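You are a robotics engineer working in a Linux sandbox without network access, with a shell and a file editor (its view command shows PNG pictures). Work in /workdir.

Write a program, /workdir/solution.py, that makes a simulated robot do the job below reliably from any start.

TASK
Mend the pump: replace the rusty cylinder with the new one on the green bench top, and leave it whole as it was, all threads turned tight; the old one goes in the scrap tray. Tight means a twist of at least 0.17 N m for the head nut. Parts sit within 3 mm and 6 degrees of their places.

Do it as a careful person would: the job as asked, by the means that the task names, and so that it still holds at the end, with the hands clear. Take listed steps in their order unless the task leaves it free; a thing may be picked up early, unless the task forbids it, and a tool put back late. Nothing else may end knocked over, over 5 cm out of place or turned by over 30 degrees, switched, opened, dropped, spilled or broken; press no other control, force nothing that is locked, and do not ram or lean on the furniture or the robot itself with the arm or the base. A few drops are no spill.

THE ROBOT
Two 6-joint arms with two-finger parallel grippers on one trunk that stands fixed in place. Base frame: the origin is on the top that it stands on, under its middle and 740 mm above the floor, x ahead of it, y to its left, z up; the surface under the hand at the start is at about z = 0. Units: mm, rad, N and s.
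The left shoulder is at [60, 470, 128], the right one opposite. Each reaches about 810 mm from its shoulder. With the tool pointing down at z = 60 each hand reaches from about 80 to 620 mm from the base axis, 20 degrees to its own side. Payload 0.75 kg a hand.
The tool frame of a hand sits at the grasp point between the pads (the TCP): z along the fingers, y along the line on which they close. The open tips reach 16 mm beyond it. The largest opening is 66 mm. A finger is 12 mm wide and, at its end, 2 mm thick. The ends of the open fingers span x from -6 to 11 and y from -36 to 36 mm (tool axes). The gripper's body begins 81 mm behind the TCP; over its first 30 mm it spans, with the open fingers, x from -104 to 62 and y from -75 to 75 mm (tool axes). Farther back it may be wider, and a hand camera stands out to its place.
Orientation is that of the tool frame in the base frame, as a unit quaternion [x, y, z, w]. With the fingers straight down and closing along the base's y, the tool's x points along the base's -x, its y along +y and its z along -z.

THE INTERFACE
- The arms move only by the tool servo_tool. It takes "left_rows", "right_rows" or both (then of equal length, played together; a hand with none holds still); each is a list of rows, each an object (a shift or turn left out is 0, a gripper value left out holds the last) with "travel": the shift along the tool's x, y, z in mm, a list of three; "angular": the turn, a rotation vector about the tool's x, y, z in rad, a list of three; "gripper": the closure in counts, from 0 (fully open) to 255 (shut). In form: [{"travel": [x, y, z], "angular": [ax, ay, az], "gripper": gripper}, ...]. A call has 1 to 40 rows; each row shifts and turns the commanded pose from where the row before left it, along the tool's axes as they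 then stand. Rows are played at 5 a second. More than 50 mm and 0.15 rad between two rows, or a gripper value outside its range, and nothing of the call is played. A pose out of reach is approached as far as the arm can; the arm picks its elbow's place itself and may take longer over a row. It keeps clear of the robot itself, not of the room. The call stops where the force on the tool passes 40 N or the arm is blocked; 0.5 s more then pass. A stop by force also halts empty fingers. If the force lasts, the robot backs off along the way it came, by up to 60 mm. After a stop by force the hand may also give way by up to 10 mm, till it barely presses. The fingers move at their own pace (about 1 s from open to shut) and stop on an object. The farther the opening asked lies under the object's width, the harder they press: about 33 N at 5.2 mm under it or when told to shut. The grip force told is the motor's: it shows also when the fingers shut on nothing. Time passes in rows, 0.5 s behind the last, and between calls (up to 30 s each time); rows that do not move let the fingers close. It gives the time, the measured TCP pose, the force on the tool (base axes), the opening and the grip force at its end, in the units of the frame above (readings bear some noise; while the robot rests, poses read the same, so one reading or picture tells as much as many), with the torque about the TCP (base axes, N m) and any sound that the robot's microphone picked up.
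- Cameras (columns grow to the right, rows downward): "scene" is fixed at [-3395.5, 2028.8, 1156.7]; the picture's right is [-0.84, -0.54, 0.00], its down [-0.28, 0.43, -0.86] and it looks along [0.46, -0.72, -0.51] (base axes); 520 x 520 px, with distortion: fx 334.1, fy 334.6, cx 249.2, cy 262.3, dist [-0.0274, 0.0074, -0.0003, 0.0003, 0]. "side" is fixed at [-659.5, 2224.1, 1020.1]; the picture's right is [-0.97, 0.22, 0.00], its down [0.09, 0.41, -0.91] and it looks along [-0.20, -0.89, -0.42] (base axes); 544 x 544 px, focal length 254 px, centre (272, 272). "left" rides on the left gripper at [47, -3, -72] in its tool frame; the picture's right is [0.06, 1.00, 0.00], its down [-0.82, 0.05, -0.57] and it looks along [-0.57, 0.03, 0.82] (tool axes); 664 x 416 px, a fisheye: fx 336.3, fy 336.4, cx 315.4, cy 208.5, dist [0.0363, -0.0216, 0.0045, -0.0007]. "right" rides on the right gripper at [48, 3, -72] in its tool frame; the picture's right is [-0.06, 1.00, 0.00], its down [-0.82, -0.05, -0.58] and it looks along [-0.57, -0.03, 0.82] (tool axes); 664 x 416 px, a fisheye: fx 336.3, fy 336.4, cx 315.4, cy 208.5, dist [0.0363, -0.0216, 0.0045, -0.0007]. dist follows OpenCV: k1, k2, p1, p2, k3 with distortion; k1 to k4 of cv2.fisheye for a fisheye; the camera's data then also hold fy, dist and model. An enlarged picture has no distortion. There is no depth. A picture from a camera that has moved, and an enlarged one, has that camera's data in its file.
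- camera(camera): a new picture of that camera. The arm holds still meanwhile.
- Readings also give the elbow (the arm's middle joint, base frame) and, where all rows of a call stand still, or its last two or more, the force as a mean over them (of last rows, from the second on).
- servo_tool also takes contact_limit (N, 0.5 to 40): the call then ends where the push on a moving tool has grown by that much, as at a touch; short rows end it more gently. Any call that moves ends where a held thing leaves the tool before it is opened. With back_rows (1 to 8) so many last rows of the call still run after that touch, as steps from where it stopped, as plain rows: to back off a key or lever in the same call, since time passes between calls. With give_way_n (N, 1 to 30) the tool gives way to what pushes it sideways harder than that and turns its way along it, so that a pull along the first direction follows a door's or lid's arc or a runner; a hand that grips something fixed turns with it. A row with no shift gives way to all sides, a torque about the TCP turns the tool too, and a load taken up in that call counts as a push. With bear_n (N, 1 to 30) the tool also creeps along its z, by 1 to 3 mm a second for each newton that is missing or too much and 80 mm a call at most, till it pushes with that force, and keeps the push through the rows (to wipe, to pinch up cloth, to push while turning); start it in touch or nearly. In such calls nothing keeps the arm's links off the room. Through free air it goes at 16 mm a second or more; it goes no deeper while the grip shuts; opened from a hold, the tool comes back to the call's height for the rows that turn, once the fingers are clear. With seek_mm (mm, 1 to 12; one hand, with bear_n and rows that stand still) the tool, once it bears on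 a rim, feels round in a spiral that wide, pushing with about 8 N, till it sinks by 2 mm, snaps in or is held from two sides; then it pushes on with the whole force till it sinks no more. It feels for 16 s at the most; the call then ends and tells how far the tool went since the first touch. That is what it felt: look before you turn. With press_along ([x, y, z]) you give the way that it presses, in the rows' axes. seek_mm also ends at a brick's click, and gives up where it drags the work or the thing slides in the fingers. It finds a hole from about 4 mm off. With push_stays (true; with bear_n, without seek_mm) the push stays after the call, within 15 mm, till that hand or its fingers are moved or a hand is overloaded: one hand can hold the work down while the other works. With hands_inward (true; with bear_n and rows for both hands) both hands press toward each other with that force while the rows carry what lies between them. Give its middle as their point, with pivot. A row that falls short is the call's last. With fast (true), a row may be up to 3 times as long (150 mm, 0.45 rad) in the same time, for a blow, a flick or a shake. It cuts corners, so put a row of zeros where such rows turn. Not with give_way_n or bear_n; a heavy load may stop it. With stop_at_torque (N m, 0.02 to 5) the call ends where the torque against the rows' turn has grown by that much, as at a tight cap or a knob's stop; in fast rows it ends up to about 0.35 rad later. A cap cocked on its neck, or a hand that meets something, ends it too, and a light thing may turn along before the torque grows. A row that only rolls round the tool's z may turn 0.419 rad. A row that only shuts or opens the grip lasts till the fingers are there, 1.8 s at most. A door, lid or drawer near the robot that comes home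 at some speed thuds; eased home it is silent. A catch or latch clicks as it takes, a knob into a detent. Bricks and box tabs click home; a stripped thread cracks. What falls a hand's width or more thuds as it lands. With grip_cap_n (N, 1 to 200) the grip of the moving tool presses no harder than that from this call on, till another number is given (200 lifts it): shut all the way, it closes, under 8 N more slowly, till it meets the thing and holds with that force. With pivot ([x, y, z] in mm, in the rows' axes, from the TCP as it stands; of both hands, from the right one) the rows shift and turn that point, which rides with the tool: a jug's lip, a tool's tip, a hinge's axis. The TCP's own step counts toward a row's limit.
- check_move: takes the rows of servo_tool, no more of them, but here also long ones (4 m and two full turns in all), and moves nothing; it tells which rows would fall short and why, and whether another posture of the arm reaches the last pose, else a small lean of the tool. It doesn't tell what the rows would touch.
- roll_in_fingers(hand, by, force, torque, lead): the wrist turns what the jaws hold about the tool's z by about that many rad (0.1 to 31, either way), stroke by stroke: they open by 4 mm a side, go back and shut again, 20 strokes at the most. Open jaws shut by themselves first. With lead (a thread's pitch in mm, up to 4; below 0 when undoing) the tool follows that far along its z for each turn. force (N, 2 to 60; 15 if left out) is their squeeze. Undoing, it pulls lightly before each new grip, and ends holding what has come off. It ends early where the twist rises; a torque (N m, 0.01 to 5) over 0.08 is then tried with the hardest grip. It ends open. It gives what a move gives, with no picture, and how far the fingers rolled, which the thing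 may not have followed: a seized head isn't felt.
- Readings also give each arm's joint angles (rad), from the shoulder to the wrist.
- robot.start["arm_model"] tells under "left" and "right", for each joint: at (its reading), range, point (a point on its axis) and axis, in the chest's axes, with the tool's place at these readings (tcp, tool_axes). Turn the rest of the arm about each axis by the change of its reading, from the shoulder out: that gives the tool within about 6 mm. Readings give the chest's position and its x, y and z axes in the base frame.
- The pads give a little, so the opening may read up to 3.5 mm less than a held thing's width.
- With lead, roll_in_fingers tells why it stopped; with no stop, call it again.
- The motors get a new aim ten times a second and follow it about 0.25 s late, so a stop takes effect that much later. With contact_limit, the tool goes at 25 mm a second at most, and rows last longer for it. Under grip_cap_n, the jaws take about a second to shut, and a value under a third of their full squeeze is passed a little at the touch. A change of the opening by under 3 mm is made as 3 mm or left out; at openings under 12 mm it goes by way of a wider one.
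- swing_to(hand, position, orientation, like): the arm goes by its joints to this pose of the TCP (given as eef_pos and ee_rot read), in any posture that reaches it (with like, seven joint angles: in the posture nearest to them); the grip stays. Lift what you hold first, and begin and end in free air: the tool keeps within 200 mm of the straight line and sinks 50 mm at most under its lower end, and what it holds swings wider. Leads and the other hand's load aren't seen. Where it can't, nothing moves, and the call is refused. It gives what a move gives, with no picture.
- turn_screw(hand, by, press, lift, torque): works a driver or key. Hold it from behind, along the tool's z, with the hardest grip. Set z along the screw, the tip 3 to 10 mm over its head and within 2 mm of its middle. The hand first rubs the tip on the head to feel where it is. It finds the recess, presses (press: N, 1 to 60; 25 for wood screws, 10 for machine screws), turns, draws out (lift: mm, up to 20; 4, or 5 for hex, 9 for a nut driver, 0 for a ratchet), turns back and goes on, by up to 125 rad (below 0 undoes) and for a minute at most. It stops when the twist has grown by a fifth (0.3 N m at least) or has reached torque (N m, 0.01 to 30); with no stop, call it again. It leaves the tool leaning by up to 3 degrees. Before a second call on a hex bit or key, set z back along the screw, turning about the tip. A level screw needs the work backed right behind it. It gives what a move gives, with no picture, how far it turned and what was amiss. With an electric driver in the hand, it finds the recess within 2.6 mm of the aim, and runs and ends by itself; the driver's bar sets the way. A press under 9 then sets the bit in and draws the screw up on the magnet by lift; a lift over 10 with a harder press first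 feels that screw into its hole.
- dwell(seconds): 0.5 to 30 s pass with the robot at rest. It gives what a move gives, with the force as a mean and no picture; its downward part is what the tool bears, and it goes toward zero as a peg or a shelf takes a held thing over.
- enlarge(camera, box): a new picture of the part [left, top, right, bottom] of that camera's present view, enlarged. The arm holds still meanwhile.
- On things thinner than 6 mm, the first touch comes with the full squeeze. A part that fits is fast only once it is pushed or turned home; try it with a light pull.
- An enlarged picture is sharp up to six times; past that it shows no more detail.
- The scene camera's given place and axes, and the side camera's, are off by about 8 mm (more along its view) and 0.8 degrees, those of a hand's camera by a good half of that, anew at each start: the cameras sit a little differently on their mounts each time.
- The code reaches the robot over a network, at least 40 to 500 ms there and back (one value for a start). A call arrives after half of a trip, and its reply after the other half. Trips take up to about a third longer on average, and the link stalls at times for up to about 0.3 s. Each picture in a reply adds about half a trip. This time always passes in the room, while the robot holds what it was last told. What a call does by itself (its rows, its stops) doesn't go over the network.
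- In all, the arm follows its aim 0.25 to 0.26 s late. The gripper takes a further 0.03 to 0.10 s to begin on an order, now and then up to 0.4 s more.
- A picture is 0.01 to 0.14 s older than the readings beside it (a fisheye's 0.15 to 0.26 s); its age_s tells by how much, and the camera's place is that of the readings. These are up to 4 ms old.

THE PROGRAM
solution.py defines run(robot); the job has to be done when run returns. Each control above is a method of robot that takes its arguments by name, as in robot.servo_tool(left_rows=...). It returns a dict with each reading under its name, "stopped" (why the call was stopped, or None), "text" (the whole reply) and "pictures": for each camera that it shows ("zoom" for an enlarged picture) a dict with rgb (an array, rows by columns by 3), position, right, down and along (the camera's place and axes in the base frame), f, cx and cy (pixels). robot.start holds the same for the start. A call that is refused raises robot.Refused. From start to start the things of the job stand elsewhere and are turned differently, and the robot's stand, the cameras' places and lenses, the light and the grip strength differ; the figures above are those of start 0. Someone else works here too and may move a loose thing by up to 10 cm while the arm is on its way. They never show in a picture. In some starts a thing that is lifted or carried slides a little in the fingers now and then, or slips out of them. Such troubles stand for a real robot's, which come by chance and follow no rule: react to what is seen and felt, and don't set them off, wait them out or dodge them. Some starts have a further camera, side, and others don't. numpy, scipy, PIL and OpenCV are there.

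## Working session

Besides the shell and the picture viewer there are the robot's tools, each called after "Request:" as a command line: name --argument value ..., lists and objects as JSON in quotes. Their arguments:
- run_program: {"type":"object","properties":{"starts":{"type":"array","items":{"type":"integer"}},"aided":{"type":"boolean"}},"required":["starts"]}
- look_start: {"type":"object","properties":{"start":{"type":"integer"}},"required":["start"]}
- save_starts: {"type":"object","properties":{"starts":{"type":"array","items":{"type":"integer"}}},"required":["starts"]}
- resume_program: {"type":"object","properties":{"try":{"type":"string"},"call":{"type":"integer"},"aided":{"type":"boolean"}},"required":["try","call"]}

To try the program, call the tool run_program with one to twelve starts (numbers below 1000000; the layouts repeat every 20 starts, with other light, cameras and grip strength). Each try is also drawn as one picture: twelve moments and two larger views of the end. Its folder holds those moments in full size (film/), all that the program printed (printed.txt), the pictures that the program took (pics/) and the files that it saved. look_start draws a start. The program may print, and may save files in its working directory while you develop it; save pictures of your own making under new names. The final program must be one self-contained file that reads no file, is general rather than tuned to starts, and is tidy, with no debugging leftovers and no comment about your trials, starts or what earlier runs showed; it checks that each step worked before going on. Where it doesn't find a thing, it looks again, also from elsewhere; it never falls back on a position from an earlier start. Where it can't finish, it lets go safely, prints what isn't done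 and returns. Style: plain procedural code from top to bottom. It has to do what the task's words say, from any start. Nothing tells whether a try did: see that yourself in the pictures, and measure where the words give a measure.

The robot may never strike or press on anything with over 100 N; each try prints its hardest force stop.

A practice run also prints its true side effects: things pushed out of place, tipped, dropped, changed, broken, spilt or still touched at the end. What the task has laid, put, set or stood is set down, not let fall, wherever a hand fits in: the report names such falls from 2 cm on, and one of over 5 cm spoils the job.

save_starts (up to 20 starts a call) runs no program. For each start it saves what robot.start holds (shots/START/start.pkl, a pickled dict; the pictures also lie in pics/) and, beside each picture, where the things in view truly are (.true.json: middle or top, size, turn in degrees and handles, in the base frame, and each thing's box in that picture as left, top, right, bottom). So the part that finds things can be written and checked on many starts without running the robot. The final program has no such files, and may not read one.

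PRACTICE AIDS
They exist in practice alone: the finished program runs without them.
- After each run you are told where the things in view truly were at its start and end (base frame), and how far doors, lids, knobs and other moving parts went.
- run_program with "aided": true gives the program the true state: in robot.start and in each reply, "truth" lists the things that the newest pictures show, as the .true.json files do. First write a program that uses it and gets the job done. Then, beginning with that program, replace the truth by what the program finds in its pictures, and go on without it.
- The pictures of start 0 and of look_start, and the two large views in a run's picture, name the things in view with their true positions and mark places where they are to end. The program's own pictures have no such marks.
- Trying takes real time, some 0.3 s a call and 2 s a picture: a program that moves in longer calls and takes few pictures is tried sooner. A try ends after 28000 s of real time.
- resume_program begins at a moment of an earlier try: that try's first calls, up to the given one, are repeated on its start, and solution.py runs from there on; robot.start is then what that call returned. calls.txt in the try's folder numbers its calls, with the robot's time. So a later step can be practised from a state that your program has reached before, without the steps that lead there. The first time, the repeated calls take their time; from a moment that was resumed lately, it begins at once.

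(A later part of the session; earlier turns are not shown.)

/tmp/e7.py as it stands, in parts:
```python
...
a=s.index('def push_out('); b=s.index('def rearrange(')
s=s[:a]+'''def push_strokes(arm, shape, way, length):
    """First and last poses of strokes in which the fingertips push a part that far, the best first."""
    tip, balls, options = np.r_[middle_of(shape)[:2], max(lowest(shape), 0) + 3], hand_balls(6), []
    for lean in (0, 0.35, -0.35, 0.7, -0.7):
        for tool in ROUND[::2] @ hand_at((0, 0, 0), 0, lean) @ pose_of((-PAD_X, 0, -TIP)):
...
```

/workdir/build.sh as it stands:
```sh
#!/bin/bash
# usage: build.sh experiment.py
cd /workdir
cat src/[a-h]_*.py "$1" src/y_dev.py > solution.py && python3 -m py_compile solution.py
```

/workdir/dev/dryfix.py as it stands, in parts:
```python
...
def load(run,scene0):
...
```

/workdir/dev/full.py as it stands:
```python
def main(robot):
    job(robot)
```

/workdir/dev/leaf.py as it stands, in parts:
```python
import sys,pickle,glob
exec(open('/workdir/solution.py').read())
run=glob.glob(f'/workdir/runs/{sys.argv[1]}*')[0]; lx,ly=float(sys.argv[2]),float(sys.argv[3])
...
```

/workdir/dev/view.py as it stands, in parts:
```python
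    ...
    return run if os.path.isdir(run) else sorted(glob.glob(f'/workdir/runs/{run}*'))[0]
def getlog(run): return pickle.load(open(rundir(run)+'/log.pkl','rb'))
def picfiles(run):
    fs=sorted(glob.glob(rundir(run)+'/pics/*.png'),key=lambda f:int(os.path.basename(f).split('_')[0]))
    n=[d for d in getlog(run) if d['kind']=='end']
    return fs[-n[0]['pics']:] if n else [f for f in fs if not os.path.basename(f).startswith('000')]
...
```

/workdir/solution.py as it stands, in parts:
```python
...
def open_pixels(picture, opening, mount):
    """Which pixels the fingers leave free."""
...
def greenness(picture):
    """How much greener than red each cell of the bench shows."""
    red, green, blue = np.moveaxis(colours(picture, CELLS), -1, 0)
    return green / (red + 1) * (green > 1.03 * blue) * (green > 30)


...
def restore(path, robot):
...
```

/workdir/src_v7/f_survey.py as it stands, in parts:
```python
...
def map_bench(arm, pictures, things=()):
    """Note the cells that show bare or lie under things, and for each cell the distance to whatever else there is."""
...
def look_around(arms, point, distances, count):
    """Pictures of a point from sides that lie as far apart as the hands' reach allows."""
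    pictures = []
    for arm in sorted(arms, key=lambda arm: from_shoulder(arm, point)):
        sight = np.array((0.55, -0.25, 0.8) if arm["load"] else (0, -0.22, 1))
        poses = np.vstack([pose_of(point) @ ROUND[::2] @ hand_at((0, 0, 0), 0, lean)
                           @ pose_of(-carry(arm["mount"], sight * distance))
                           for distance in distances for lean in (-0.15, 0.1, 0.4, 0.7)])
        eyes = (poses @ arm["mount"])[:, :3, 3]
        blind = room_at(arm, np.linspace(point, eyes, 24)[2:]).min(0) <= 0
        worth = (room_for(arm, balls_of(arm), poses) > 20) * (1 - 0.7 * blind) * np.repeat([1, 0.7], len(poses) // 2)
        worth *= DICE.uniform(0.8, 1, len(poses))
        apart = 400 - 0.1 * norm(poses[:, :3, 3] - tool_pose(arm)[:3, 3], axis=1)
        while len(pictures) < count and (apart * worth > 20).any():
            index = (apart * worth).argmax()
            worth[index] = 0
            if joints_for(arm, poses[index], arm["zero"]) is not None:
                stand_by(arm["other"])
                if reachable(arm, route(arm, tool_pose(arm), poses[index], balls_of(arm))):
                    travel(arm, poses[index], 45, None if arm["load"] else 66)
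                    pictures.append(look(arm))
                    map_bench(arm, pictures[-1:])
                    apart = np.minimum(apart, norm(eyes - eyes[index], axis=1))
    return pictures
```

```bash
cd /workdir && cat src/d_arm.py; sed -n 128,140p src/e_look.py; grep -n "def hidden" -A22 src/c_vision.py; cat res.sh; cat /tmp/summ.sh; ls runs/079_start600 | head -40
```

```text
# ---------------------------------------------------------------- the arms

JOINTS = [0, 1, 3, 4, 5, 6]
FRICTION = np.array([3, 17, 8, 3, 4.5, 4.5]) * 1e-3
CALIBRATION_DOUBT = np.array([300, 300, 2, 0.003, 0.003, 0.5, 1e-4, 0.04, 0.04, 0.05, 0.05, 0.05, 0.012, 0.012])


def new_arm(robot, name, scene, bench):
    """What is known of an arm: its chain, readings, aim, friction and calibration, and the world that it works in."""
    model, picture = robot.start["arm_model"][name], robot.start["pictures"][name]
    axes = np.array(model["axis"])[JOINTS]
    tool = pose_of(model["tcp"], Rotation.from_matrix(np.transpose(model["tool_axes"])).as_rotvec())
    chest = pose_of(robot.start["chest position"])
    view = Rotation.from_matrix(np.transpose([picture["right"], picture["down"], picture["along"]]))
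    hand = pose_of(robot.start[name + "_eef_pos"], Rotation.from_quat(robot.start[name + "_ee_rot"]).as_rotvec())
    arm = {"robot": robot, "name": name, "side": 1 if name == "left" else -1, "tool": chest @ tool,
           "axes": axes / norm(axes, axis=1, keepdims=True), "points": carry(chest, np.array(model["point"])[JOINTS]),
           "zero": np.array(model["at"])[JOINTS], "range": np.array(model["range"])[JOINTS],
           "mount": inv(hand) @ pose_of(picture["position"], view.as_rotvec()),
           "calibration": np.zeros(len(CALIBRATION_DOUBT)), "sightings": [], "local": None, "load": None,
           "friction": FRICTION.copy(), "aim doubt": np.full(6, 0.004), "stops": 0, "scene": scene, "bench": bench}
    note_readings(arm, robot.start)
    arm["aim"] = arm["joints"]
    return arm


def note_readings(arm, reply):
    name = arm["name"]
    arm["joints"], arm["opening"] = np.array(reply[name + "_joint angles"])[JOINTS], reply[name + "_grip_width"]
    arm["reply"] = reply


def chain(arm, joints):
    """The tool's pose in the base frame, and each joint's axis and a point on it."""
    pose, axes, points = np.eye(4), np.empty((6, 3)), np.empty((6, 3))
    for k, (axis, point, angle) in enumerate(zip(arm["axes"], arm["points"], joints - arm["zero"])):
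        axes[k], points[k] = pose[:3, :3] @ axis, carry(pose, point)
        turn = pose_of(turn=axis * angle)
        turn[:3, 3] = point - turn[:3, :3] @ point
        pose = pose @ turn
    return pose @ arm["tool"], axes, points


def jacobian(pose, axes, points):
    return np.vstack([np.cross(axes, pose[:3, 3] - points).T, axes.T])


def solve_chain(arm, pose, joints):
    for _ in range(40):
        links = chain(arm, joints)
        miss = gap(links[0], pose)
        if norm(miss[:3]) < 0.01 and norm(miss[3:]) < 1e-4:
            return joints
        change = np.linalg.solve(jacobian(*links), miss)
        joints = joints + change / max(1, np.abs(change).max() / 0.3)
    return None


def joint_errors(arm, joints, calibration):
    """By how much the joints truly differ from their readings: an offset each, and sag at shoulder and elbow."""
    points = chain(arm, joints)[2][:, :2]
    levers = np.array([norm(points[4] - points[1]) / 400 - 1, norm(points[4] - points[2]) / 290 - 1])
    return calibration[6:12] + np.r_[0, calibration[12:] * levers, 0, 0, 0]


def true_joints(arm, joints):
    errors = joint_errors(arm, joints, arm["calibration"])
    if arm["local"]:
        seen_at, rest = arm["local"]
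        errors = errors + rest * np.exp(-np.sum((joints - seen_at)[:5] ** 2) / 0.4 ** 2)
    return joints + errors


def tool_pose(arm):
    return nudge(arm["calibration"][:6]) @ chain(arm, true_joints(arm, arm["joints"]))[0]


def spare_reach(arm, poses):
    """How much farther than for these poses of the tool the wrist could get from the shoulder."""
    _, shoulder, elbow, _, wrist, _ = arm["points"]
    wrists = carry(inv(nudge(arm["calibration"][:6])) @ poses @ inv(arm["tool"]), wrist[None])[..., 0, :]
    return norm(elbow - shoulder) + norm(wrist - elbow) - norm(wrists - shoulder, axis=-1)


def joints_for(arm, pose, near):
    """The readings at which the tool truly has this pose, or None if it is out of reach."""
    if spare_reach(arm, pose) < 0:
        return None
    true = solve_chain(arm, inv(nudge(arm["calibration"][:6])) @ pose, true_joints(arm, near))
    if true is None:
        return None
    joints = true = (true + np.pi) % (2 * np.pi) - np.pi
    for _ in range(3):
        joints = joints + true - true_joints(arm, joints)
    low = np.minimum(arm["range"][:, 0] + 0.03, arm["joints"] - 0.002)
    high = np.maximum(arm["range"][:, 1] - 0.03, arm["joints"] + 0.002)
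    return joints if ((joints > low) & (joints < high)).all() else None


def calibrate(arm, pose):
    """Take in that the tool has been seen at this pose."""
    arm["sightings"].append((arm["joints"], pose))
    if len(arm["sightings"]) > 24:
        joints = np.array([joints for joints, _ in arm["sightings"]])
        nearest = (norm(joints[:, None] - joints, axis=2) + np.tri(len(joints)) * 9).min(1)
        del arm["sightings"][nearest.argmin()]
    scale = np.array([1, 1, 1, 300, 300, 300]) / 0.7
    for _ in range(3):
        calibration = arm["calibration"]
        base = nudge(calibration[:6])
        rows, misses = [np.diag(1 / CALIBRATION_DOUBT)], [-calibration / CALIBRATION_DOUBT]
        for joints, seen in arm["sightings"]:
            errors = joint_errors(arm, joints, calibration)
            tool, axes, points = chain(arm, joints + errors)
            tool = base @ tool
            by_joint = jacobian(tool, axes @ base[:3, :3].T, carry(base, points))
            by_turn = jacobian(tool, np.eye(3), base[:3, 3])
            levers = joint_errors(arm, joints, np.r_[np.zeros(12), 1, 1])[1:3]
            miss = gap(tool, seen) * scale
            trust = (1 + (norm(miss) / 4) ** 2) ** -0.5 if len(arm["sightings"]) > 6 else 1
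            rows.append(np.c_[np.eye(6, 3), by_turn, by_joint, by_joint[:, 1:3] * levers] * scale[:, None] * trust)
            misses.append(miss * trust)
        arm["calibration"] = calibration + np.linalg.lstsq(np.vstack(rows), np.concatenate(misses))[0]
    expected = arm["joints"] + joint_errors(arm, arm["joints"], arm["calibration"])
    true = solve_chain(arm, inv(nudge(arm["calibration"][:6])) @ pose, expected)
    arm["local"] = None if true is None else (arm["joints"], true - expected)


def send(arm, rows, **options):
    """Play rows; a stop is a setback, and so is a load that has left the fingers, even if they catch its rider."""
    for first in range(0, len(rows), 40):
        start, before = tool_pose(arm), arm["opening"]
        reply = arm["robot"].servo_tool(**{arm["name"] + "_rows": rows[first:first + 40]}, **options)
        note_readings(arm, reply)
        stop = reply["stopped"] or ("out of reach" in reply["text"] and "a pose is out of reach")
        if stop:
            arm["aim"], arm["aim doubt"] = arm["joints"], 2 * FRICTION
        load, left = arm["load"], "left the tool" in str(stop)
        rider = load and "bare" in load and load["rider"]
        caught = rider and (left or arm["opening"] < before - 1.4) and abs(arm["opening"] - rider["width"]) < 1.1
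        if load and (caught or left or arm["opening"] < arm["held at"] / 2):
            arm["load"], load["pose"] = None, tool_pose(arm) @ arm["grip"]
            load["trail"] = np.linspace(load["pose"] if left else start, load["pose"], 12)[:, :3, 3] * (1, 1, 0)
            lose(load)
            if caught:
                arm["load"], arm["held at"], rider["state"] = rider, arm["opening"], "held"
            raise Setback(f"the {load['kind']} slipped out of the fingers")
        if stop:
            arm["stops"] += 1
            raise Setback(stop) if arm["stops"] < 5 else Trouble(f"the {arm['name']} arm is stopped again and again")


def rows_through(arm, aims, most=(49, 0.148)):
    """Rows that take the arm from its present aim through these joint aims."""
    rows, poses = [], [chain(arm, aim)[0] for aim in [arm["aim"], *aims]]
    for start, end in zip(poses, poses[1:]):
        step = gap(start, end)
        parts = int(max(norm(step[:3]) / most[0], norm(step[3:]) / most[1])) + 1
        for part in range(parts):
            back = stepped(start, step * part / parts)[:3, :3].T
            rows.append({"travel": list(back @ step[:3] / parts), "angular": list(back @ step[3:] / parts)})
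    return rows


def joint_path(arm, poses, pace, start=None):
    """Joint readings along straight lines through the poses, or None if a part of them is out of reach."""
    path = [arm["joints"] if start is None else start]
    here = nudge(arm["calibration"][:6]) @ chain(arm, true_joints(arm, path[0]))[0]
    for pose in poses:
        step = gap(here, pose)
        count = int(max(norm(step[:3]) / pace, norm(step[3:]) / min(0.13, pace / 150))) + 1
        for part in range(1, count + 1):
            path.append(joints_for(arm, stepped(here, step * part / count), path[-1]))
            if path[-1] is None or np.abs(path[-1] - path[-2]).max() > 0.5:
                return None
        here = pose
    return path


def follow(arm, path, free=True, opening=None):
    """Run along a joint path, leading each joint by its friction, and let the joints rest at its end."""
    at, way, aims = path[0], np.zeros(6), []
    for joints in path[1:]:
        moving = np.abs(joints - at) > 0.0006
        way = np.where(moving, np.sign(joints - at), way)
        if not aims:
            aims.append(at + way * arm["friction"])
        at = np.where(moving, joints, at)
        aims.append(at + way * arm["friction"])
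    rows = rows_through(arm, [*aims, aims[-1], at])
    if opening is not None:
        rows[0]["gripper"] = counts(opening)
    arm["aim"] = at
    send(arm, rows)
    if free:
        learn_friction(arm, way, arm["joints"] - at, np.abs(at - path[0]))


def learn_friction(arm, way, overshoot, distance):
    """Share a free move's error between the aim, which is not read back, and the joints' friction."""
    stuck = (np.abs(overshoot + way * distance) < 0.0012) & (distance < 0.004)
    way = way * ~stuck
    doubt = arm["aim doubt"] ** 2 + (0.01 * norm(distance[:3])) ** 2 + 0.0008 ** 2
    gain = np.abs(way) * doubt / (doubt + (0.001 + 0.1 * FRICTION) ** 2)
    arm["aim"] = arm["aim"] + gain * overshoot
    arm["aim doubt"] = np.sqrt(doubt * (1 - gain))
    arm["friction"] = np.clip(arm["friction"] - 0.3 * (1 - gain) * way * overshoot, FRICTION / 3, FRICTION * 2)


def move(arm, *poses, pace=30, free=True, opening=None):
    path = joint_path(arm, poses, pace)
    if path is None:
        raise Setback(f"the {arm['name']} hand cannot reach {poses[-1][:3, 3].round()}")
    follow(arm, path, free, opening)


def settle(arm, pose, within=0.6):
    for _ in range(3):
        miss = gap(tool_pose(arm), pose)
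        if norm(miss[:2]) < within and abs(miss[2]) < 1.5 * within and norm(miss[3:]) < 0.008:
            break
        move(arm, pose, pace=5)


def counts(opening):
    return float(np.clip(255 * (1 - opening / 66), 0, 255))


def set_fingers(arm, opening):
    send(arm, [{"gripper": counts(opening)}, {}])


    found = fit(pictures, [load], screens, tips, doubt)
    if found["share"] < 0.8:
        steps = grid(span(14, 1), 0, span(15, 1) + 5, 0, span(0.35, 0.05), 0)
        other = search(pictures, [load], screens, tips, doubt, steps, 5)
        found = other if other["count"] > 1.15 * found["count"] else found
    before = arm["grip"]  # DEV
    if agrees(found):
        load["pose"] = found["motion"] @ load["pose"]
        arm["grip"] = inv(tool) @ load["pose"]
    trace("grip", DEV["arm"], pictures[-1], f"{found['share']:.2f} {found['count']} {load['kind']} {mm(gap(before, arm['grip']))} at {load['pose'][:3, 3].round(1)} {np.degrees(tilt_of(load['pose'])):.1f}", [load])  # DEV
    truth(pictures[-1], load)  # DEV


27:def hidden(points, eye, things):
28-    """Which points have a solid between them and the eye."""
29-    covered = np.zeros(len(points), bool)
30-    for other in things:
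31-        back = inv(other["pose"])
32-        local = carry(back, points)
33-        towards = carry(back, eye) - local
34-        for planes in other["solids"]:
35-            room = -0.3 - planes[:, 3] - local @ planes[:, :3].T
36-            rate = towards @ planes[:, :3].T
37-            rate[np.abs(rate) < 1e-9] = 1e-9
38-            reach = room / rate
39-            covered |= np.where(rate < 0, reach, 0).max(1) < np.where(rate > 0, reach, 1).min(1).clip(max=1)
40-    return covered
41-
42-
43-def carry_edges(pose, edges):
44-    return np.c_[carry(pose, edges[:, :3]), edges[:, 3:] @ pose[:3, :3].T]
45-
46-
47-def outline(shape, eye):
48-    """A thing's edges and the outlines of its rods, as points and tangents in the outer frame."""
49-    parts, rods = [shape["edges"]], shape["rods"]
#!/bin/bash
# usage: res.sh RUN CHECKPOINT FIRST_STEP [LAST_STEP]
d=$(ls -d /workdir/runs/$1* | head -1)
cat > /workdir/dev/resume.py <<F
def main(robot):
    arms = DEV["arms"] = restore("$d/ck_$2.pkl", robot)
    names = [step.__name__ for step in STEPS]
    try:
        recover(arms)
    except Setback as s:
        say("SETBACK in recover", s)
        recover(arms)
    for step in STEPS[names.index("$3"):names.index("${4:-fit_pipe}") + 1]:
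        persist(step, arms)
        checkpoint(step.__name__, arms)
    for arm in arms:
        stand_by(arm)
    print("done")
F
/workdir/build.sh dev/resume.py
#!/bin/bash
for d in /workdir/runs/$1_*; do echo "== $(basename $d): $(grep -c SETBACK $d/dev.txt) setbacks; $(grep -E '^\[.*\]   ! ' $d/dev.txt | cut -c1-110 | head -5 | tr '\n' '|')"; grep -E "SETBACK|Trouble" $d/dev.txt | cut -c1-150; done
calls.txt
ck_build_head.pkl
ck_call208.pkl
ck_fit_cylinder.pkl
ck_fit_nuts.pkl
ck_fit_pipe.pkl
ck_park_pipe.pkl
ck_scrap_cylinder.pkl
ck_strip_head.pkl
ck_take_stock.pkl
dev.txt
film
film.png
log.pkl
pics
printed.txt
solution.py
```

```bash
cd /workdir && cat src/y_dev.py; grep -vE "truth|locate" runs/079_start600/dev.txt | sed -n '/SETBACK/,+30p' | cut -c1-170
```

```text
# ---------------------------------------------------------------- dev harness
import pickle, time, copy, traceback
np.set_printoptions(suppress=True, precision=2, linewidth=200)
LOG = []
LAST = [None]
DEV = {"calls": 0, "pics": 0, "clock": 0, "fuse": None, "out": []}


def mm(step):
    return f"{np.round(step[:3], 1)} {np.degrees(step[3:]).round(1)}"


def say(*a):
    DEV["out"].append(f"[{DEV['calls']} p{DEV['pics']}] " + " ".join(str(x) for x in a))


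def light(v):
    return {k: x for k, x in v.items() if k not in ("rider", "bare")}


def trace(kind, arm, picture, text, extra=()):
    if kind != "locate" or float(text.split()[0]) < 0.7 or DEV.get("loud"):
        say("  ", kind, arm["name"], text)
    LOG.append({"kind": kind, "hand": arm["name"], "pic": picture.get("id"), "call": DEV["calls"], "text": text,
                "eye": picture["eye"].copy(), "mount": arm["mount"], "opening": arm["opening"], "joints": arm["joints"],
                "cam": {k: v for k, v in picture.items() if k in ("f", "fy", "cx", "cy", "dist", "model")},
                "scene": {k: light(v) for k, v in arm["scene"].items() if v["state"] in ("fixed", "loose")},
                "held": [light(v) for v in picture["hand"]],
                "extra": [light(v) for v in extra], "truth": picture.get("truth")})


class Spy:
    def __init__(self, robot):
        self.robot, self.start, self.Refused = robot, robot.start, robot.Refused

    def __getattr__(self, name):
        def call(**k):
            dropped = None
            for arm in DEV.get("arms", []):
                key = arm["name"] + "_rows"
                if name == "servo_tool" and key in k and arm["load"] and DEV["fuse"] is not None:
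                    for i, row in enumerate(k[key]):
                        DEV["fuse"] -= norm(row.get("travel", [0, 0, 0]))
                        if DEV["fuse"] < 0:
                            k[key] = k[key][:i] + [{**row, "gripper": counts(arm["opening"] + 12)}] + k[key][i + 1:i + 3]
                            DEV["fuse"], dropped = None, key
                            break
            r = getattr(self.robot, name)(**k)
            DEV["calls"] += 1
            if dropped:
                r["stopped"] = "DEV DROP: the held thing left the tool"
            for c in r["pictures"].values():
                DEV["pics"] += 1
                c["id"] = DEV["pics"]
                c["truth"] = r.get("truth")
                LAST[0] = c
            DEV["clock"] = r.get("clock", DEV["clock"])
            odd = [l for l in r["text"].split("\n") if not l.startswith(("clock", "left_", "right_", "chest", "stops so far", "left joints", "right joints", "truth", "every row", "head pan"))]
            if name not in ("camera", "enlarge") and (odd or r["stopped"]):
                say("  !", name, r["stopped"] or "", [o for o in odd if o != r["stopped"]])
            LOG.append({"kind": "call", "name": name, "call": DEV["calls"], "args": k,
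                        "reply": {a: b for a, b in r.items() if a not in ("pictures", "text", "truth")}})
            return r
        return call


def dump(path, state):
    with open(path, "wb") as f:
        p = pickle.Pickler(f)
        p.persistent_id = lambda o: "ROBOT" if isinstance(o, Spy) else None
        p.dump((state, DEV.get("origin")))


def checkpoint(name, state):
    dump(f"ck_{name}.pkl", state)
    say("CHECKPOINT", name)


def restore(path, robot):
    with open(path, "rb") as f:
        p = pickle.Unpickler(f)
        p.persistent_load = lambda i: robot
        state, DEV["origin"] = p.load()
        for arm in state:
            arm.setdefault("stops", 0)
            arm.setdefault("bench", {}).setdefault("wall", 315)
            arm["bench"].setdefault("edge", -215)
            for v in arm.get("scene", {}).values():
                for k, x in (pump_body() if v["kind"] == "body" else globals()[v["kind"] + "_shape"](np.eye(4))).items():
                    v.setdefault(k, x)
        return state


ALIAS = {"nut": ["head nut"], "gasket": ["head gasket", "head cover"], "cover": ["head cover"], "plate": ["valve plate", "outlet valve"],
         "valve": ["outlet valve"], "pipe": ["copper pipe"], "cylinder": ["cylinder", "rusty cylinder"], "tray": ["scrap tray"]}


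def set_origin(arm):
    o = -arm["calibration"][:2]
    DEV["origin"] = np.array([round((o[0] - 25) / 50) * 50 + 25, round((o[1] - 30) / 50) * 50 + 30, 0])
    say("origin", DEV["origin"], o)


def true_things(picture, kind):
    t = picture.get("truth") or []
    if isinstance(t, dict):
        t = t.get("things", [])
    o = DEV.get("origin", np.zeros(3))
    t = [{**x, "centre": np.subtract(x["centre"], o)} for x in t if x["name"] in ALIAS[kind]]
    return [x for x in t if abs(x["centre"][1] + 95) > 2 or kind == "pipe" or x["centre"][2] < 120 or x["tilt"] > 3]


def truth(picture, shape):
    t = true_things(picture, shape["kind"])
    if t:
        say("   truth", "; ".join(f"{x['name']} {x['centre'].astype(int)} {x['yaw']:.0f}/{x['tilt']}" for x in t))


def slack(arm):
    return f"F {arm['reply'][arm['name'] + '_ft_force']} slack {((arm['aim'] - arm['joints']) * 1000).round().astype(int)} open {arm['opening']}"


job = run
STEPS = (park_pipe, strip_head, scrap_cylinder, fit_cylinder, build_head, fit_nuts, fit_pipe)


def run(robot):
    try:
        main(Spy(robot))
    except BaseException as e:
        say(traceback.format_exc())
        print("EXC", repr(e)[:100])
    LOG.append({"kind": "end", "pics": DEV["pics"]})
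    pickle.dump(LOG, open("log.pkl", "wb"))
    open("dev.txt", "w").write("\n".join(DEV["out"]) + "\n")
[208 p51] SETBACK fit_cylinder the cylinder is not where it was
[208 p51] CHECKPOINT call208
[221 p55]   guess cylinder 4 0.67 0.32 [174.  37.  26.] 1
[230 p58] closely cylinder 3 0.73 0.37 [175.  37.  25.] 0
[230 p58]    found left 
[232 p58]   option left 0 19 90
[233 p58]   option left 0.35 12 -90
[234 p58]   option left 0.5 26 -105
[235 p58]   option left 0.6 34 -105
[237 p59]    spot left 0.90 97 cylinder [-0.4 -0.   0. ] [0. 0. 0.] at [174.2  37.2   0.2]
[239 p60]    spot left 0.96 104 cylinder [-0.7 -0.5 -0.5] [-0.   0.1  0. ] at [173.5  36.8  -0.3]
[244 p60] close in cylinder [-1.5  0.5 -0.2] [ 0.2  0.1 -0.3]
[245 p60] grab cylinder 54.6
[248 p61]    grip left 0.87 94 cylinder [-1.   0.2  1. ] [-0.3 -0.   0. ] at [170.9  39.9  14.8] 1.6
[250 p62]    grip left 0.88 95 cylinder [-0.3 -0.   0. ] [ 0.  -0.2  0. ] at [ -0.  173.3 216.3] 0.8
[252 p63]    grip left 0.87 94 cylinder [0. 0. 0.] [0.  0.1 0. ] at [  0.3 169.8 168.3] 0.2
[255 p64]    grip left 0.89 96 cylinder [ 0.  -0.1  0. ] [ 0.1  0.  -0. ] at [ -1.3  94.6 151.2] 0.3
[257 p65]    grip left 0.86 93 cylinder [ 0.  0. -0.] [-0.1  0.1  0. ] at [  0.2  95.  135.6] 0.2
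[257 p65]   above [ 0.2 -0.2 -0.4] [ 0.2 -0.  -0.1]
[258 p65]    press [-0.4 -0.9 -0.2] [-0.2  0.1 -0.1] F [-0.4, -1.0, -2.4] slack [ 0  0  3 -2  0  1] open 54.6
[259 p66]    grip left 0.92 99 cylinder [-0.2  0.1  0.1] [-0.1 -0.2  0. ] at [ -0.3  94.2 127.7] 0.2
[260 p66]    press [-0.5 -0.8  0.6] [-0.1 -0.1  0.1] F [0.9, -5.7, 8.8] slack [ -1   2  10   0 -10  -3] open 54.6
[264 p67]    spot left 0.87 94 cylinder [-0.3 -0.8  0.5] [0. 0. 0.] at [ -0.3  94.2 100.5]
[265 p67] CHECKPOINT fit_cylinder
[268 p68]    spot left 0.83 98 plate [-0.   0.  -0.4] [ 0.   0.  -0.1] at [115.2 429.7   0.4]
[268 p68]    spot left 0.89 64 valve [ 0.2 -0.2 -0.6] [-0.  0. -0.] at [115.3 429.5  -0.2]
[270 p69]    spot left 0.85 100 plate [ 0.4 -0.   0. ] [ 0.2 -0.   0.2] at [115.6 429.6   0.4]
[270 p69]    spot left 0.86 62 valve [ 0.2 -0.1 -0.4] [-0. -0.  0.] at [115.8 429.5  -0. ]
[273 p69] close in plate [-0.3 -0.4 -0.6] [-0.1  0.3 -0.1]
[274 p69] grab plate 55.4
[277 p70]    grip left 0.87 92 plate [-0.1  0.1  0.3] [-0.4 -0.1  0.2] at [114.9 429.8  30. ] 0.8
```

```bash
cd /workdir && cat src/c_vision.py
```

```text
# ---------------------------------------------------------------- seeing

def project(picture, points):
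    """Pixels of points that are given in the camera's axes."""
    x, y, z = np.moveaxis(points, -1, 0)
    if picture.get("model") == "fisheye":
        radius = np.hypot(x, y) + 1e-9
        angle = np.arctan2(radius, z)
        scale = angle * np.polyval([*picture["dist"][::-1], 1], np.minimum(angle, 1.6) ** 2) / radius
    else:
        scale = 1 / np.maximum(z, 1e-3)
    return np.stack([picture["cx"] + picture["f"] * scale * x,
                     picture["cy"] + picture.get("fy", picture["f"]) * scale * y], -1)


def in_view(picture, pixels):
    height, width = picture["rgb"].shape[:2]
    return (pixels > 3).all(-1) & (pixels[..., 0] < width - 4) & (pixels[..., 1] < height - 4)


def sample(image, pixels):
    flat = np.clip(pixels, -9, 9999).astype(np.float32).reshape(len(pixels), -1, 2)
    values = cv2.remap(image, flat[..., 0], flat[..., 1], cv2.INTER_CUBIC, borderMode=cv2.BORDER_REPLICATE)
    return values.reshape(*pixels.shape[:-1], -1)


def hidden(points, eye, things):
    """Which points have a solid between them and the eye."""
    covered = np.zeros(len(points), bool)
    for other in things:
        back = inv(other["pose"])
        local = carry(back, points)
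        towards = carry(back, eye) - local
        for planes in other["solids"]:
            room = -0.3 - planes[:, 3] - local @ planes[:, :3].T
            rate = towards @ planes[:, :3].T
            rate[np.abs(rate) < 1e-9] = 1e-9
            reach = room / rate
            covered |= np.where(rate < 0, reach, 0).max(1) < np.where(rate > 0, reach, 1).min(1).clip(max=1)
    return covered


def carry_edges(pose, edges):
    return np.c_[carry(pose, edges[:, :3]), edges[:, 3:] @ pose[:3, :3].T]


def outline(shape, eye):
    """A thing's edges and the outlines of its rods, as points and tangents in the outer frame."""
    parts, rods = [shape["edges"]], shape["rods"]
    if shape["tumbled"]:
        parts, rods = parts + shape["sides"], rods + shape["barrels"]
    eye = carry(inv(shape["pose"]), eye)
    for start, end, radius, count in rods:
        axis = line(start, end, count)
        across = np.cross(axis[0, 3:], eye - start)
        towards = np.cross(across, axis[0, 3:])
        near = min(radius / norm(across), 1)
        for side in (-1, 1):
            offset = radius * (near * towards + side * np.sqrt(1 - near ** 2) * across) / norm(across)
            parts.append(axis + np.r_[offset, 0, 0, 0])
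    return carry_edges(shape["pose"], np.vstack(parts))


def visible_edges(picture, shapes, screens):
    eye = picture["eye"][:3, 3]
    edges = np.vstack([outline(shape, eye) for shape in shapes])
    edges = edges[in_view(picture, project(picture, carry(inv(picture["eye"]), edges[:, :3])))]
    return edges[~hidden(edges[:, :3], eye, screens)]


def edge_pixels(picture, points, tangents):
    pixels = project(picture, points)
    along = project(picture, points + 0.1 * tangents) - pixels
    return pixels, along / (norm(along, axis=-1, keepdims=True) + 1e-9)


def nearest_edges(picture, pixels, along, reach):
    """How far across each expected edge the picture has one, and whether it has."""
    if "smooth" not in picture:
        picture["smooth"] = cv2.GaussianBlur(picture["rgb"].astype(np.float32), (0, 0), 0.6)
    across = along @ [[0, 1], [-1, 0]]
    steps = span(reach + 1.5, 0.5)
    probes = pixels[:, None] + steps[:, None] * across[:, None]
    profile = sum(sample(picture["smooth"], probes + k * along[:, None]) for k in (-1.5, 0, 1.5)) / 3
    slope = norm(profile[:, 2:] - profile[:, :-2], axis=2) / np.sqrt(3)
    before, peak, after, steps = slope[:, :-2], slope[:, 1:-1], slope[:, 2:], steps[2:-2]
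    merit = np.sqrt(peak) * np.exp(-0.5 * (steps / (0.6 * reach)) ** 2)
    merit *= (peak >= before) & (peak > after) & (peak > 3.5)
    best = np.arange(len(pixels)), merit.argmax(1)
    fine = 0.25 * (before - after)[best] / np.minimum((before - 2 * peak + after)[best], -1e-6)
    return across, steps[best[1]] + fine, merit[best] > 0


def edge_misses(picture, edges, pivot, step, reach):
    """For edges in the pivot's axes: how far off they show after a step, whether they show, and what a step does."""
    to_camera = inv(picture["eye"]) @ pivot
    view = to_camera @ nudge(step)
    pixels, along = edge_pixels(picture, carry(view, edges[:, :3]), edges[:, 3:] @ view[:3, :3].T)
    across, miss, found = nearest_edges(picture, pixels, along, reach)
    probes = project(picture, carry(np.array([to_camera @ nudge(step + d) for d in np.eye(6) * 1e-4]), edges[:, :3]))
    return miss, found & in_view(picture, pixels), ((probes - pixels) * across).sum(2).T / 1e-4


def fit(pictures, shapes, screens, pivot, doubt, start=np.zeros(6), reaches=(5, 4, 3, 2, 2)):
    """Move shapes as one until their edges lie on those of the pictures.

    The step is taken in the pivot's axes, and doubt is how large each of its six parts is expected to be. Gives the
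    motion, and the share and number of edge points that then agree.
    """
    step = np.array(start, float)
    motion = pivot @ nudge(step) @ inv(pivot)
    moved = [{**shape, "pose": motion @ shape["pose"]} for shape in shapes]
    views = []
    for picture in pictures:
        others = [other for other in (*screens, *picture["hand"]) if not any(other is shape for shape in shapes)]
        edges = visible_edges(picture, moved, others + (moved if screens else []))
        if len(edges) >= 8:
            views.append((picture, carry_edges(inv(motion @ pivot), edges)))
    if not views:
        return {"motion": motion, "share": 0.0, "count": 0}
    weights = np.diag(1 / np.square(doubt))
    for reach in reaches:
        miss, found, slopes = map(np.concatenate, zip(*(edge_misses(*view, pivot, step, reach) for view in views)))
        change, rough = np.zeros(6), shapes[0].get("rough", 0) * norm(slopes[:, :3], axis=1)
        for _ in range(4):
            trust = found / (1 + (miss - slopes @ change) ** 2 / (reach ** 2 / 16 + rough ** 2)) / (0.64 + rough ** 2)
            change = np.linalg.solve(slopes.T * trust @ slopes + weights,
                                     slopes.T * trust @ miss - weights @ (step - start))
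        step += change
        agree = found & (np.abs(miss - slopes @ change) < np.hypot(0.8, rough))
    return {"motion": pivot @ nudge(step) @ inv(pivot), "share": agree.mean(), "count": agree.sum()}


def edge_directions(picture, blur):
    """For each pixel the doubled angle of its edge, as a vector that is the longer the clearer the edge."""
    if ("directions", blur) not in picture:
        image = cv2.GaussianBlur(picture["rgb"].astype(np.float32), (0, 0), 0.8)
        right, down = cv2.Sobel(image, -1, 1, 0) / 8, cv2.Sobel(image, -1, 0, 1) / 8
        doubled = np.dstack([(down ** 2 - right ** 2).mean(2), (-2 * right * down).mean(2)])
        doubled /= norm(doubled, axis=2, keepdims=True) + 25
        picture["directions", blur] = cv2.GaussianBlur(doubled, (0, 0), blur) * picture["open"][..., None]
    return picture["directions", blur]


def likely_steps(picture, edges, pivot, steps, count, blur=1.5):
    """Of many steps in the pivot's axes, the few distinct ones that lay the edges best on the picture's."""
    points, tangents = np.hsplit(carry_edges(inv(pivot), edges), 2)
    to_camera = inv(picture["eye"]) @ pivot
    directions = edge_directions(picture, blur)
    scores, marks = [], []
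    for part in np.array_split(steps, 1 + len(steps) * len(edges) // 300000):
        turns = (to_camera[:3, :3] @ Rotation.from_rotvec(part[:, 3:]).as_matrix()).transpose(0, 2, 1)
        pixels, along = edge_pixels(picture, points @ turns + carry(to_camera, part[:, :3])[:, None], tangents @ turns)
        seen = in_view(picture, pixels)
        column, row = np.moveaxis(np.rint(pixels * seen[..., None]).astype(int), -1, 0)
        x, y = np.moveaxis(along, -1, 0)
        found = directions[row, column]
        scores.append((seen * (found[..., 0] * (x * x - y * y) + found[..., 1] * 2 * x * y)).sum(1))
        marks.append(pixels[:, ::max(1, len(edges) // 5)])
    scores, marks, best = np.concatenate(scores), np.concatenate(marks), []
    for _ in range(count):
        index = scores.argmax()
        best.append(steps[index])
        scores[norm(marks - marks[index], axis=2).max(1) < 4 * blur] = -np.inf
    return best


def search(pictures, shapes, screens, pivot, doubt, steps, count=3, blur=1.5):
    """The best fit that starts from one of the steps that are most likely in the first picture."""
    edges = visible_edges(pictures[0], shapes, [*screens, *pictures[0]["hand"], *(shapes if screens else [])])
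    starts = likely_steps(pictures[0], edges, pivot, steps, count, blur) if len(edges) else steps[:1] * 0
    return max((fit(pictures, shapes, screens, pivot, doubt, start) for start in starts), key=lambda f: f["count"])


def open_pixels(picture, opening, mount):
    """Which pixels the fingers leave free."""
    height, width = picture["rgb"].shape[:2]
    column, row = np.meshgrid(np.arange(0, width, 4) + 1.5, np.arange(0, height, 4) + 1.5)
    rays = pixel_rays(picture, np.c_[column.ravel(), row.ravel()])
    covered = hidden(rays * 200, np.zeros(3), [finger_shape(opening, inv(mount))]).reshape(column.shape)
    return cv2.resize((~covered).astype(np.uint8), (width, height), interpolation=cv2.INTER_NEAREST)


def pixel_rays(picture, pixels):
    flat = (pixels - [picture["cx"], picture["cy"]]) / [picture["f"], picture.get("fy", picture["f"])]
    radius = norm(flat, axis=-1, keepdims=True) + 1e-9
    angle = np.arctan(radius)
    if picture.get("model") == "fisheye":
        for _ in range(8):
            angle = radius / np.polyval([*picture["dist"][::-1], 1], angle ** 2)
    return np.concatenate([np.sin(angle) * flat / radius, np.cos(angle)], -1)
```

```bash
cd /workdir && cat dev/view.py | head -30; cat > /tmp/votes.py <<'E'
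import sys,glob,pickle,os
exec(open('/workdir/solution.py').read())
from PIL import Image
tiles=[]
for d in sorted(glob.glob('/workdir/runs/07[89]_*')):
    cks=sorted(glob.glob(d+'/ck_call*.pkl'),key=lambda p:int(p.split('call')[-1][:-4]))
    if not cks: continue
    log=pickle.load(open(d+'/log.pkl','rb'))
    pics=sorted(glob.glob(d+'/pics/*.png'))
    pics=[p for p in pics if not os.path.basename(p).startswith('000')]
    arms=restore(d+'/ck_take_stock.pkl',None)
    bare0=arms[0]['bench']['bare'].copy()
    for ck in cks:
        c=int(ck.split('call')[-1][:-4])
        found=[e for e in log if e['kind']=='found' and e['call']>c]
        if not found or found[0]['call']>c+45: continue
        es=[e for e in log if e['kind']=='locate' and c<e['call']<=found[0]['call']]
        G=[]
        for e in es:
            rgb=np.array(Image.open(pics[e['pic']-1]).convert('RGB'))
            p={**e['cam'],'rgb':rgb,'eye':e['eye']}
            p['open']=open_pixels(p,e['opening'],e['mount'])
            arm=[a for a in arms if a['name']==e['hand']][0]
            G.append(greenness(p)>0.88*arm['green'])
        G=np.array(G)
        one=G.any(0)&~bare0
        two=((G[:4].sum(0)>1)|(G[4:].sum(0)>1))&~bare0
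        img=np.zeros(bare0.shape+(3,),np.uint8); img[bare0]=(90,90,90); img[one]=(255,0,0); img[two]=(0,255,0)
        img=np.ascontiguousarray(img[::-1,::-1])
        cv2.putText(img,os.path.basename(d)[-3:]+' '+found[0]['extra'][0]['kind']+' %d'%len(es),(2,10),0,0.4,(255,255,255))
        tiles.append(img)
print(len(tiles))
tiles=tiles[:16]+[tiles[0]*0]*(-len(tiles[:16])%4)
Image.fromarray(np.vstack([np.hstack(tiles[i:i+4]) for i in range(0,len(tiles),4)])).resize((1638,int(153*1.5*len(tiles)/4)),0).save('/workdir/v/votes.png')
E
python3 /tmp/votes.py
```

```text
"""usage: view.py run out cols scale spec...   spec = picid[:x0,y0,x1,y1][:raw]  (pictures shown rotated by 180)"""
import sys,glob,os,pickle; sys.path.insert(0,'/workdir')
import numpy as np,cv2
from PIL import Image
import solution as S
np.set_printoptions(suppress=True,precision=2,linewidth=200)
def rundir(run):
    return run if os.path.isdir(run) else sorted(glob.glob(f'/workdir/runs/{run}*'))[0]
def getlog(run): return pickle.load(open(rundir(run)+'/log.pkl','rb'))
def picfiles(run):
    fs=sorted(glob.glob(rundir(run)+'/pics/*.png'),key=lambda f:int(os.path.basename(f).split('_')[0]))
    n=[d for d in getlog(run) if d['kind']=='end']
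    return fs[-n[0]['pics']:] if n else [f for f in fs if not os.path.basename(f).startswith('000')]
def getpic(run,i,L=None,k=-1):
    L=L or getlog(run);ds=[d for d in L if d.get('pic')==i]
    rgb=np.array(Image.open(picfiles(run)[i-1]).convert('RGB'))
    if not ds: return {'rgb':rgb},None
    d=ds[k];p={**d['cam'],'rgb':rgb,'eye':d['eye'],'hand':d['held'],'id':i}
    if d['cam'].get('model')=='fisheye': p['open']=S.open_pixels(p,d['opening'],d['mount'])
    return p,d
def draw(p,d,scale=2,box=None,raw=False,pts=(),label=''):
    im=p['rgb'];H,W=im.shape[:2];x0,y0,x1,y1=box or (0,0,W,H)
    im=cv2.resize(im[y0:y1,x0:x1],None,fx=scale,fy=scale,interpolation=cv2.INTER_CUBIC)
    sets=list(pts)
    if d and not raw:
        scr=[*d['scene'].values(),*d['held']]
        for shapes,col in((list(d['scene'].values()),(0,255,0)),(d['held'],(0,200,255)),(d['extra'],(255,0,255))):
            if shapes: sets.append((S.visible_edges(p,shapes,scr if col!=(255,0,255) else scr+d['extra'])[:,:3],col))
        sets.append((S.visible_edges(p,d['held'][:1],[])[:,:3],(0,200,255)))
    for P,col in sets:
14
```

View /workdir/v/votes.png

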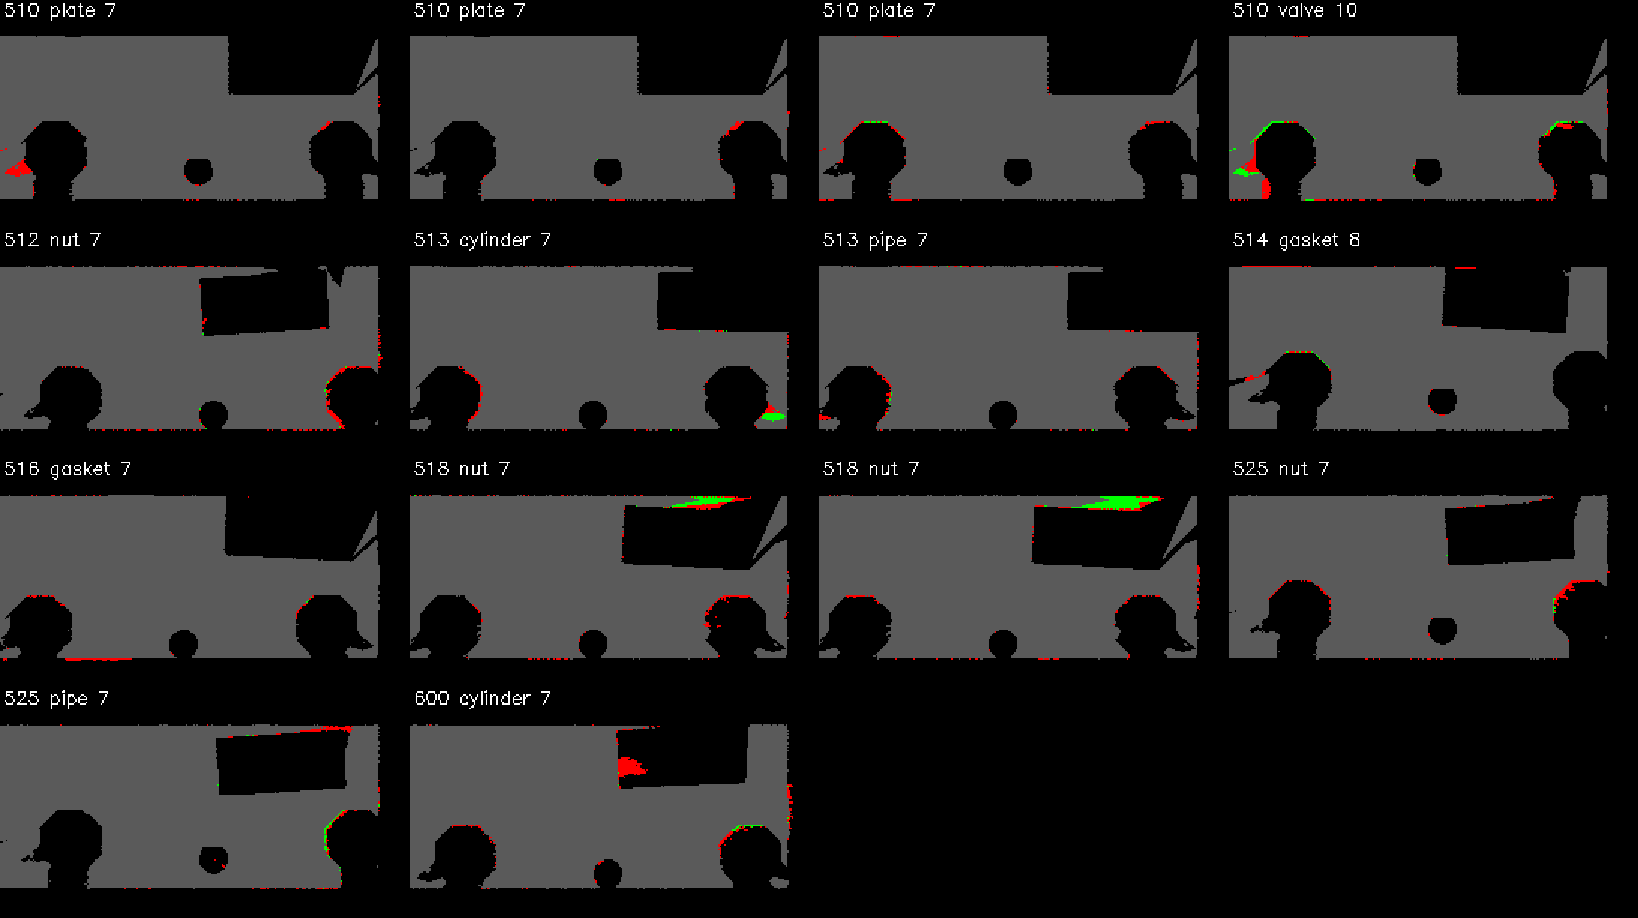

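```bash
cd /workdir && rm -rf src_v8 && cp -r src src_v8 && python3 - <<'E'
import sys
sys.path.insert(0,'/workdir/dev'); from sub import sub
sub('f_survey.py', "                    map_bench(arm, pictures[-1:])\n", "")
E
./res.sh 079_start600 call208 fit_cylinder fit_cylinder; grep -n "^20[6-9]\|^210" runs/079_start600/calls.txt | cut -c1-120
```

```text
206:206 541.8 s camera
207:207 544.5 s servo_tool
208:208 545.0 s camera
209:209 549.9 s servo_tool
210:210 550.5 s check_move
```

Request:
resume_program --try "079_start600" --call 208

```text
start 600: the program ran to its end; ended at 676 s after 59 calls; force stops 0; side effects: none; picture: runs/080_start600/film.png
truly, at the start (base frame, mm): cylinder middle [357.0, 84.0, 25.0], turned -99.0 degrees; valve plate middle [175.0, 75.0, 154.0], turned -90.0 degrees; head gasket middle [175.0, 75.0, 160.0], turned -90.0 degrees; head cover middle [175.0, 75.0, 176.0], turned -90.0 degrees; cylinder middle [175.0, -115.0, 125.0], turned -90.0 degrees; valve plate middle [175.0, -115.0, 154.0], turned -90.0 degrees; head gasket middle [175.0, -115.0, 160.0], turned -90.0 degrees; head cover middle [175.0, -115.0, 175.0], turned -90.0 degrees; copper pipe middle [175.0, -20.0, 203.0], turned -90.0 degrees; head nut middle [136.0, 75.0, 194.0], turned -90.0 degrees; head nut middle [214.0, 75.0, 194.0], turned -90.0 degrees; head nut middle [214.0, -115.0, 194.0], turned -90.0 degrees; rusty cylinder middle [175.0, 75.0, 125.0], turned -90.0 degrees; pump scrap top [317.0, 217.0, 4.0], turned -122.0 degrees; scrap tray middle [317.0, 217.0, 13.0], turned -122.0 degrees; leaflet middle [387.0, -242.0, 133.0], turned -88.0 degrees
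truly, at the end (base frame, mm): cylinder middle [175.0, 74.0, 125.0], turned -46.0 degrees; head gasket middle [22.0, 201.0, 2.0], turned -60.0 degrees; head cover middle [22.0, 201.0, 18.0], turned -60.0 degrees; cylinder middle [175.0, -115.0, 125.0], turned -90.0 degrees; valve plate middle [175.0, -115.0, 154.0], turned -90.0 degrees; head gasket middle [175.0, -115.0, 160.0], turned -90.0 degrees; head cover middle [175.0, -115.0, 175.0], turned -90.0 degrees; copper pipe middle [174.0, -115.0, 189.0], turned -180.0 degrees; head nut middle [216.0, 261.0, 10.0], turned -177.0 degrees; head nut middle [136.0, -115.0, 194.0], turned -90.0 degrees; head nut middle [214.0, -115.0, 194.0], turned -90.0 degrees; rusty cylinder middle [317.0, 217.0, 29.0], turned -90.0 degrees; pump scrap top [317.0, 217.0, 4.0], turned -122.0 degrees; leaflet middle [387.0, -242.0, 133.0], turned -88.0 degrees; scrap tray middle [317.0, 217.0, 13.0], turned -122.0 degrees
done
```

```bash
cd /workdir && ./build.sh dev/full.py
```

```text
(no output)
```

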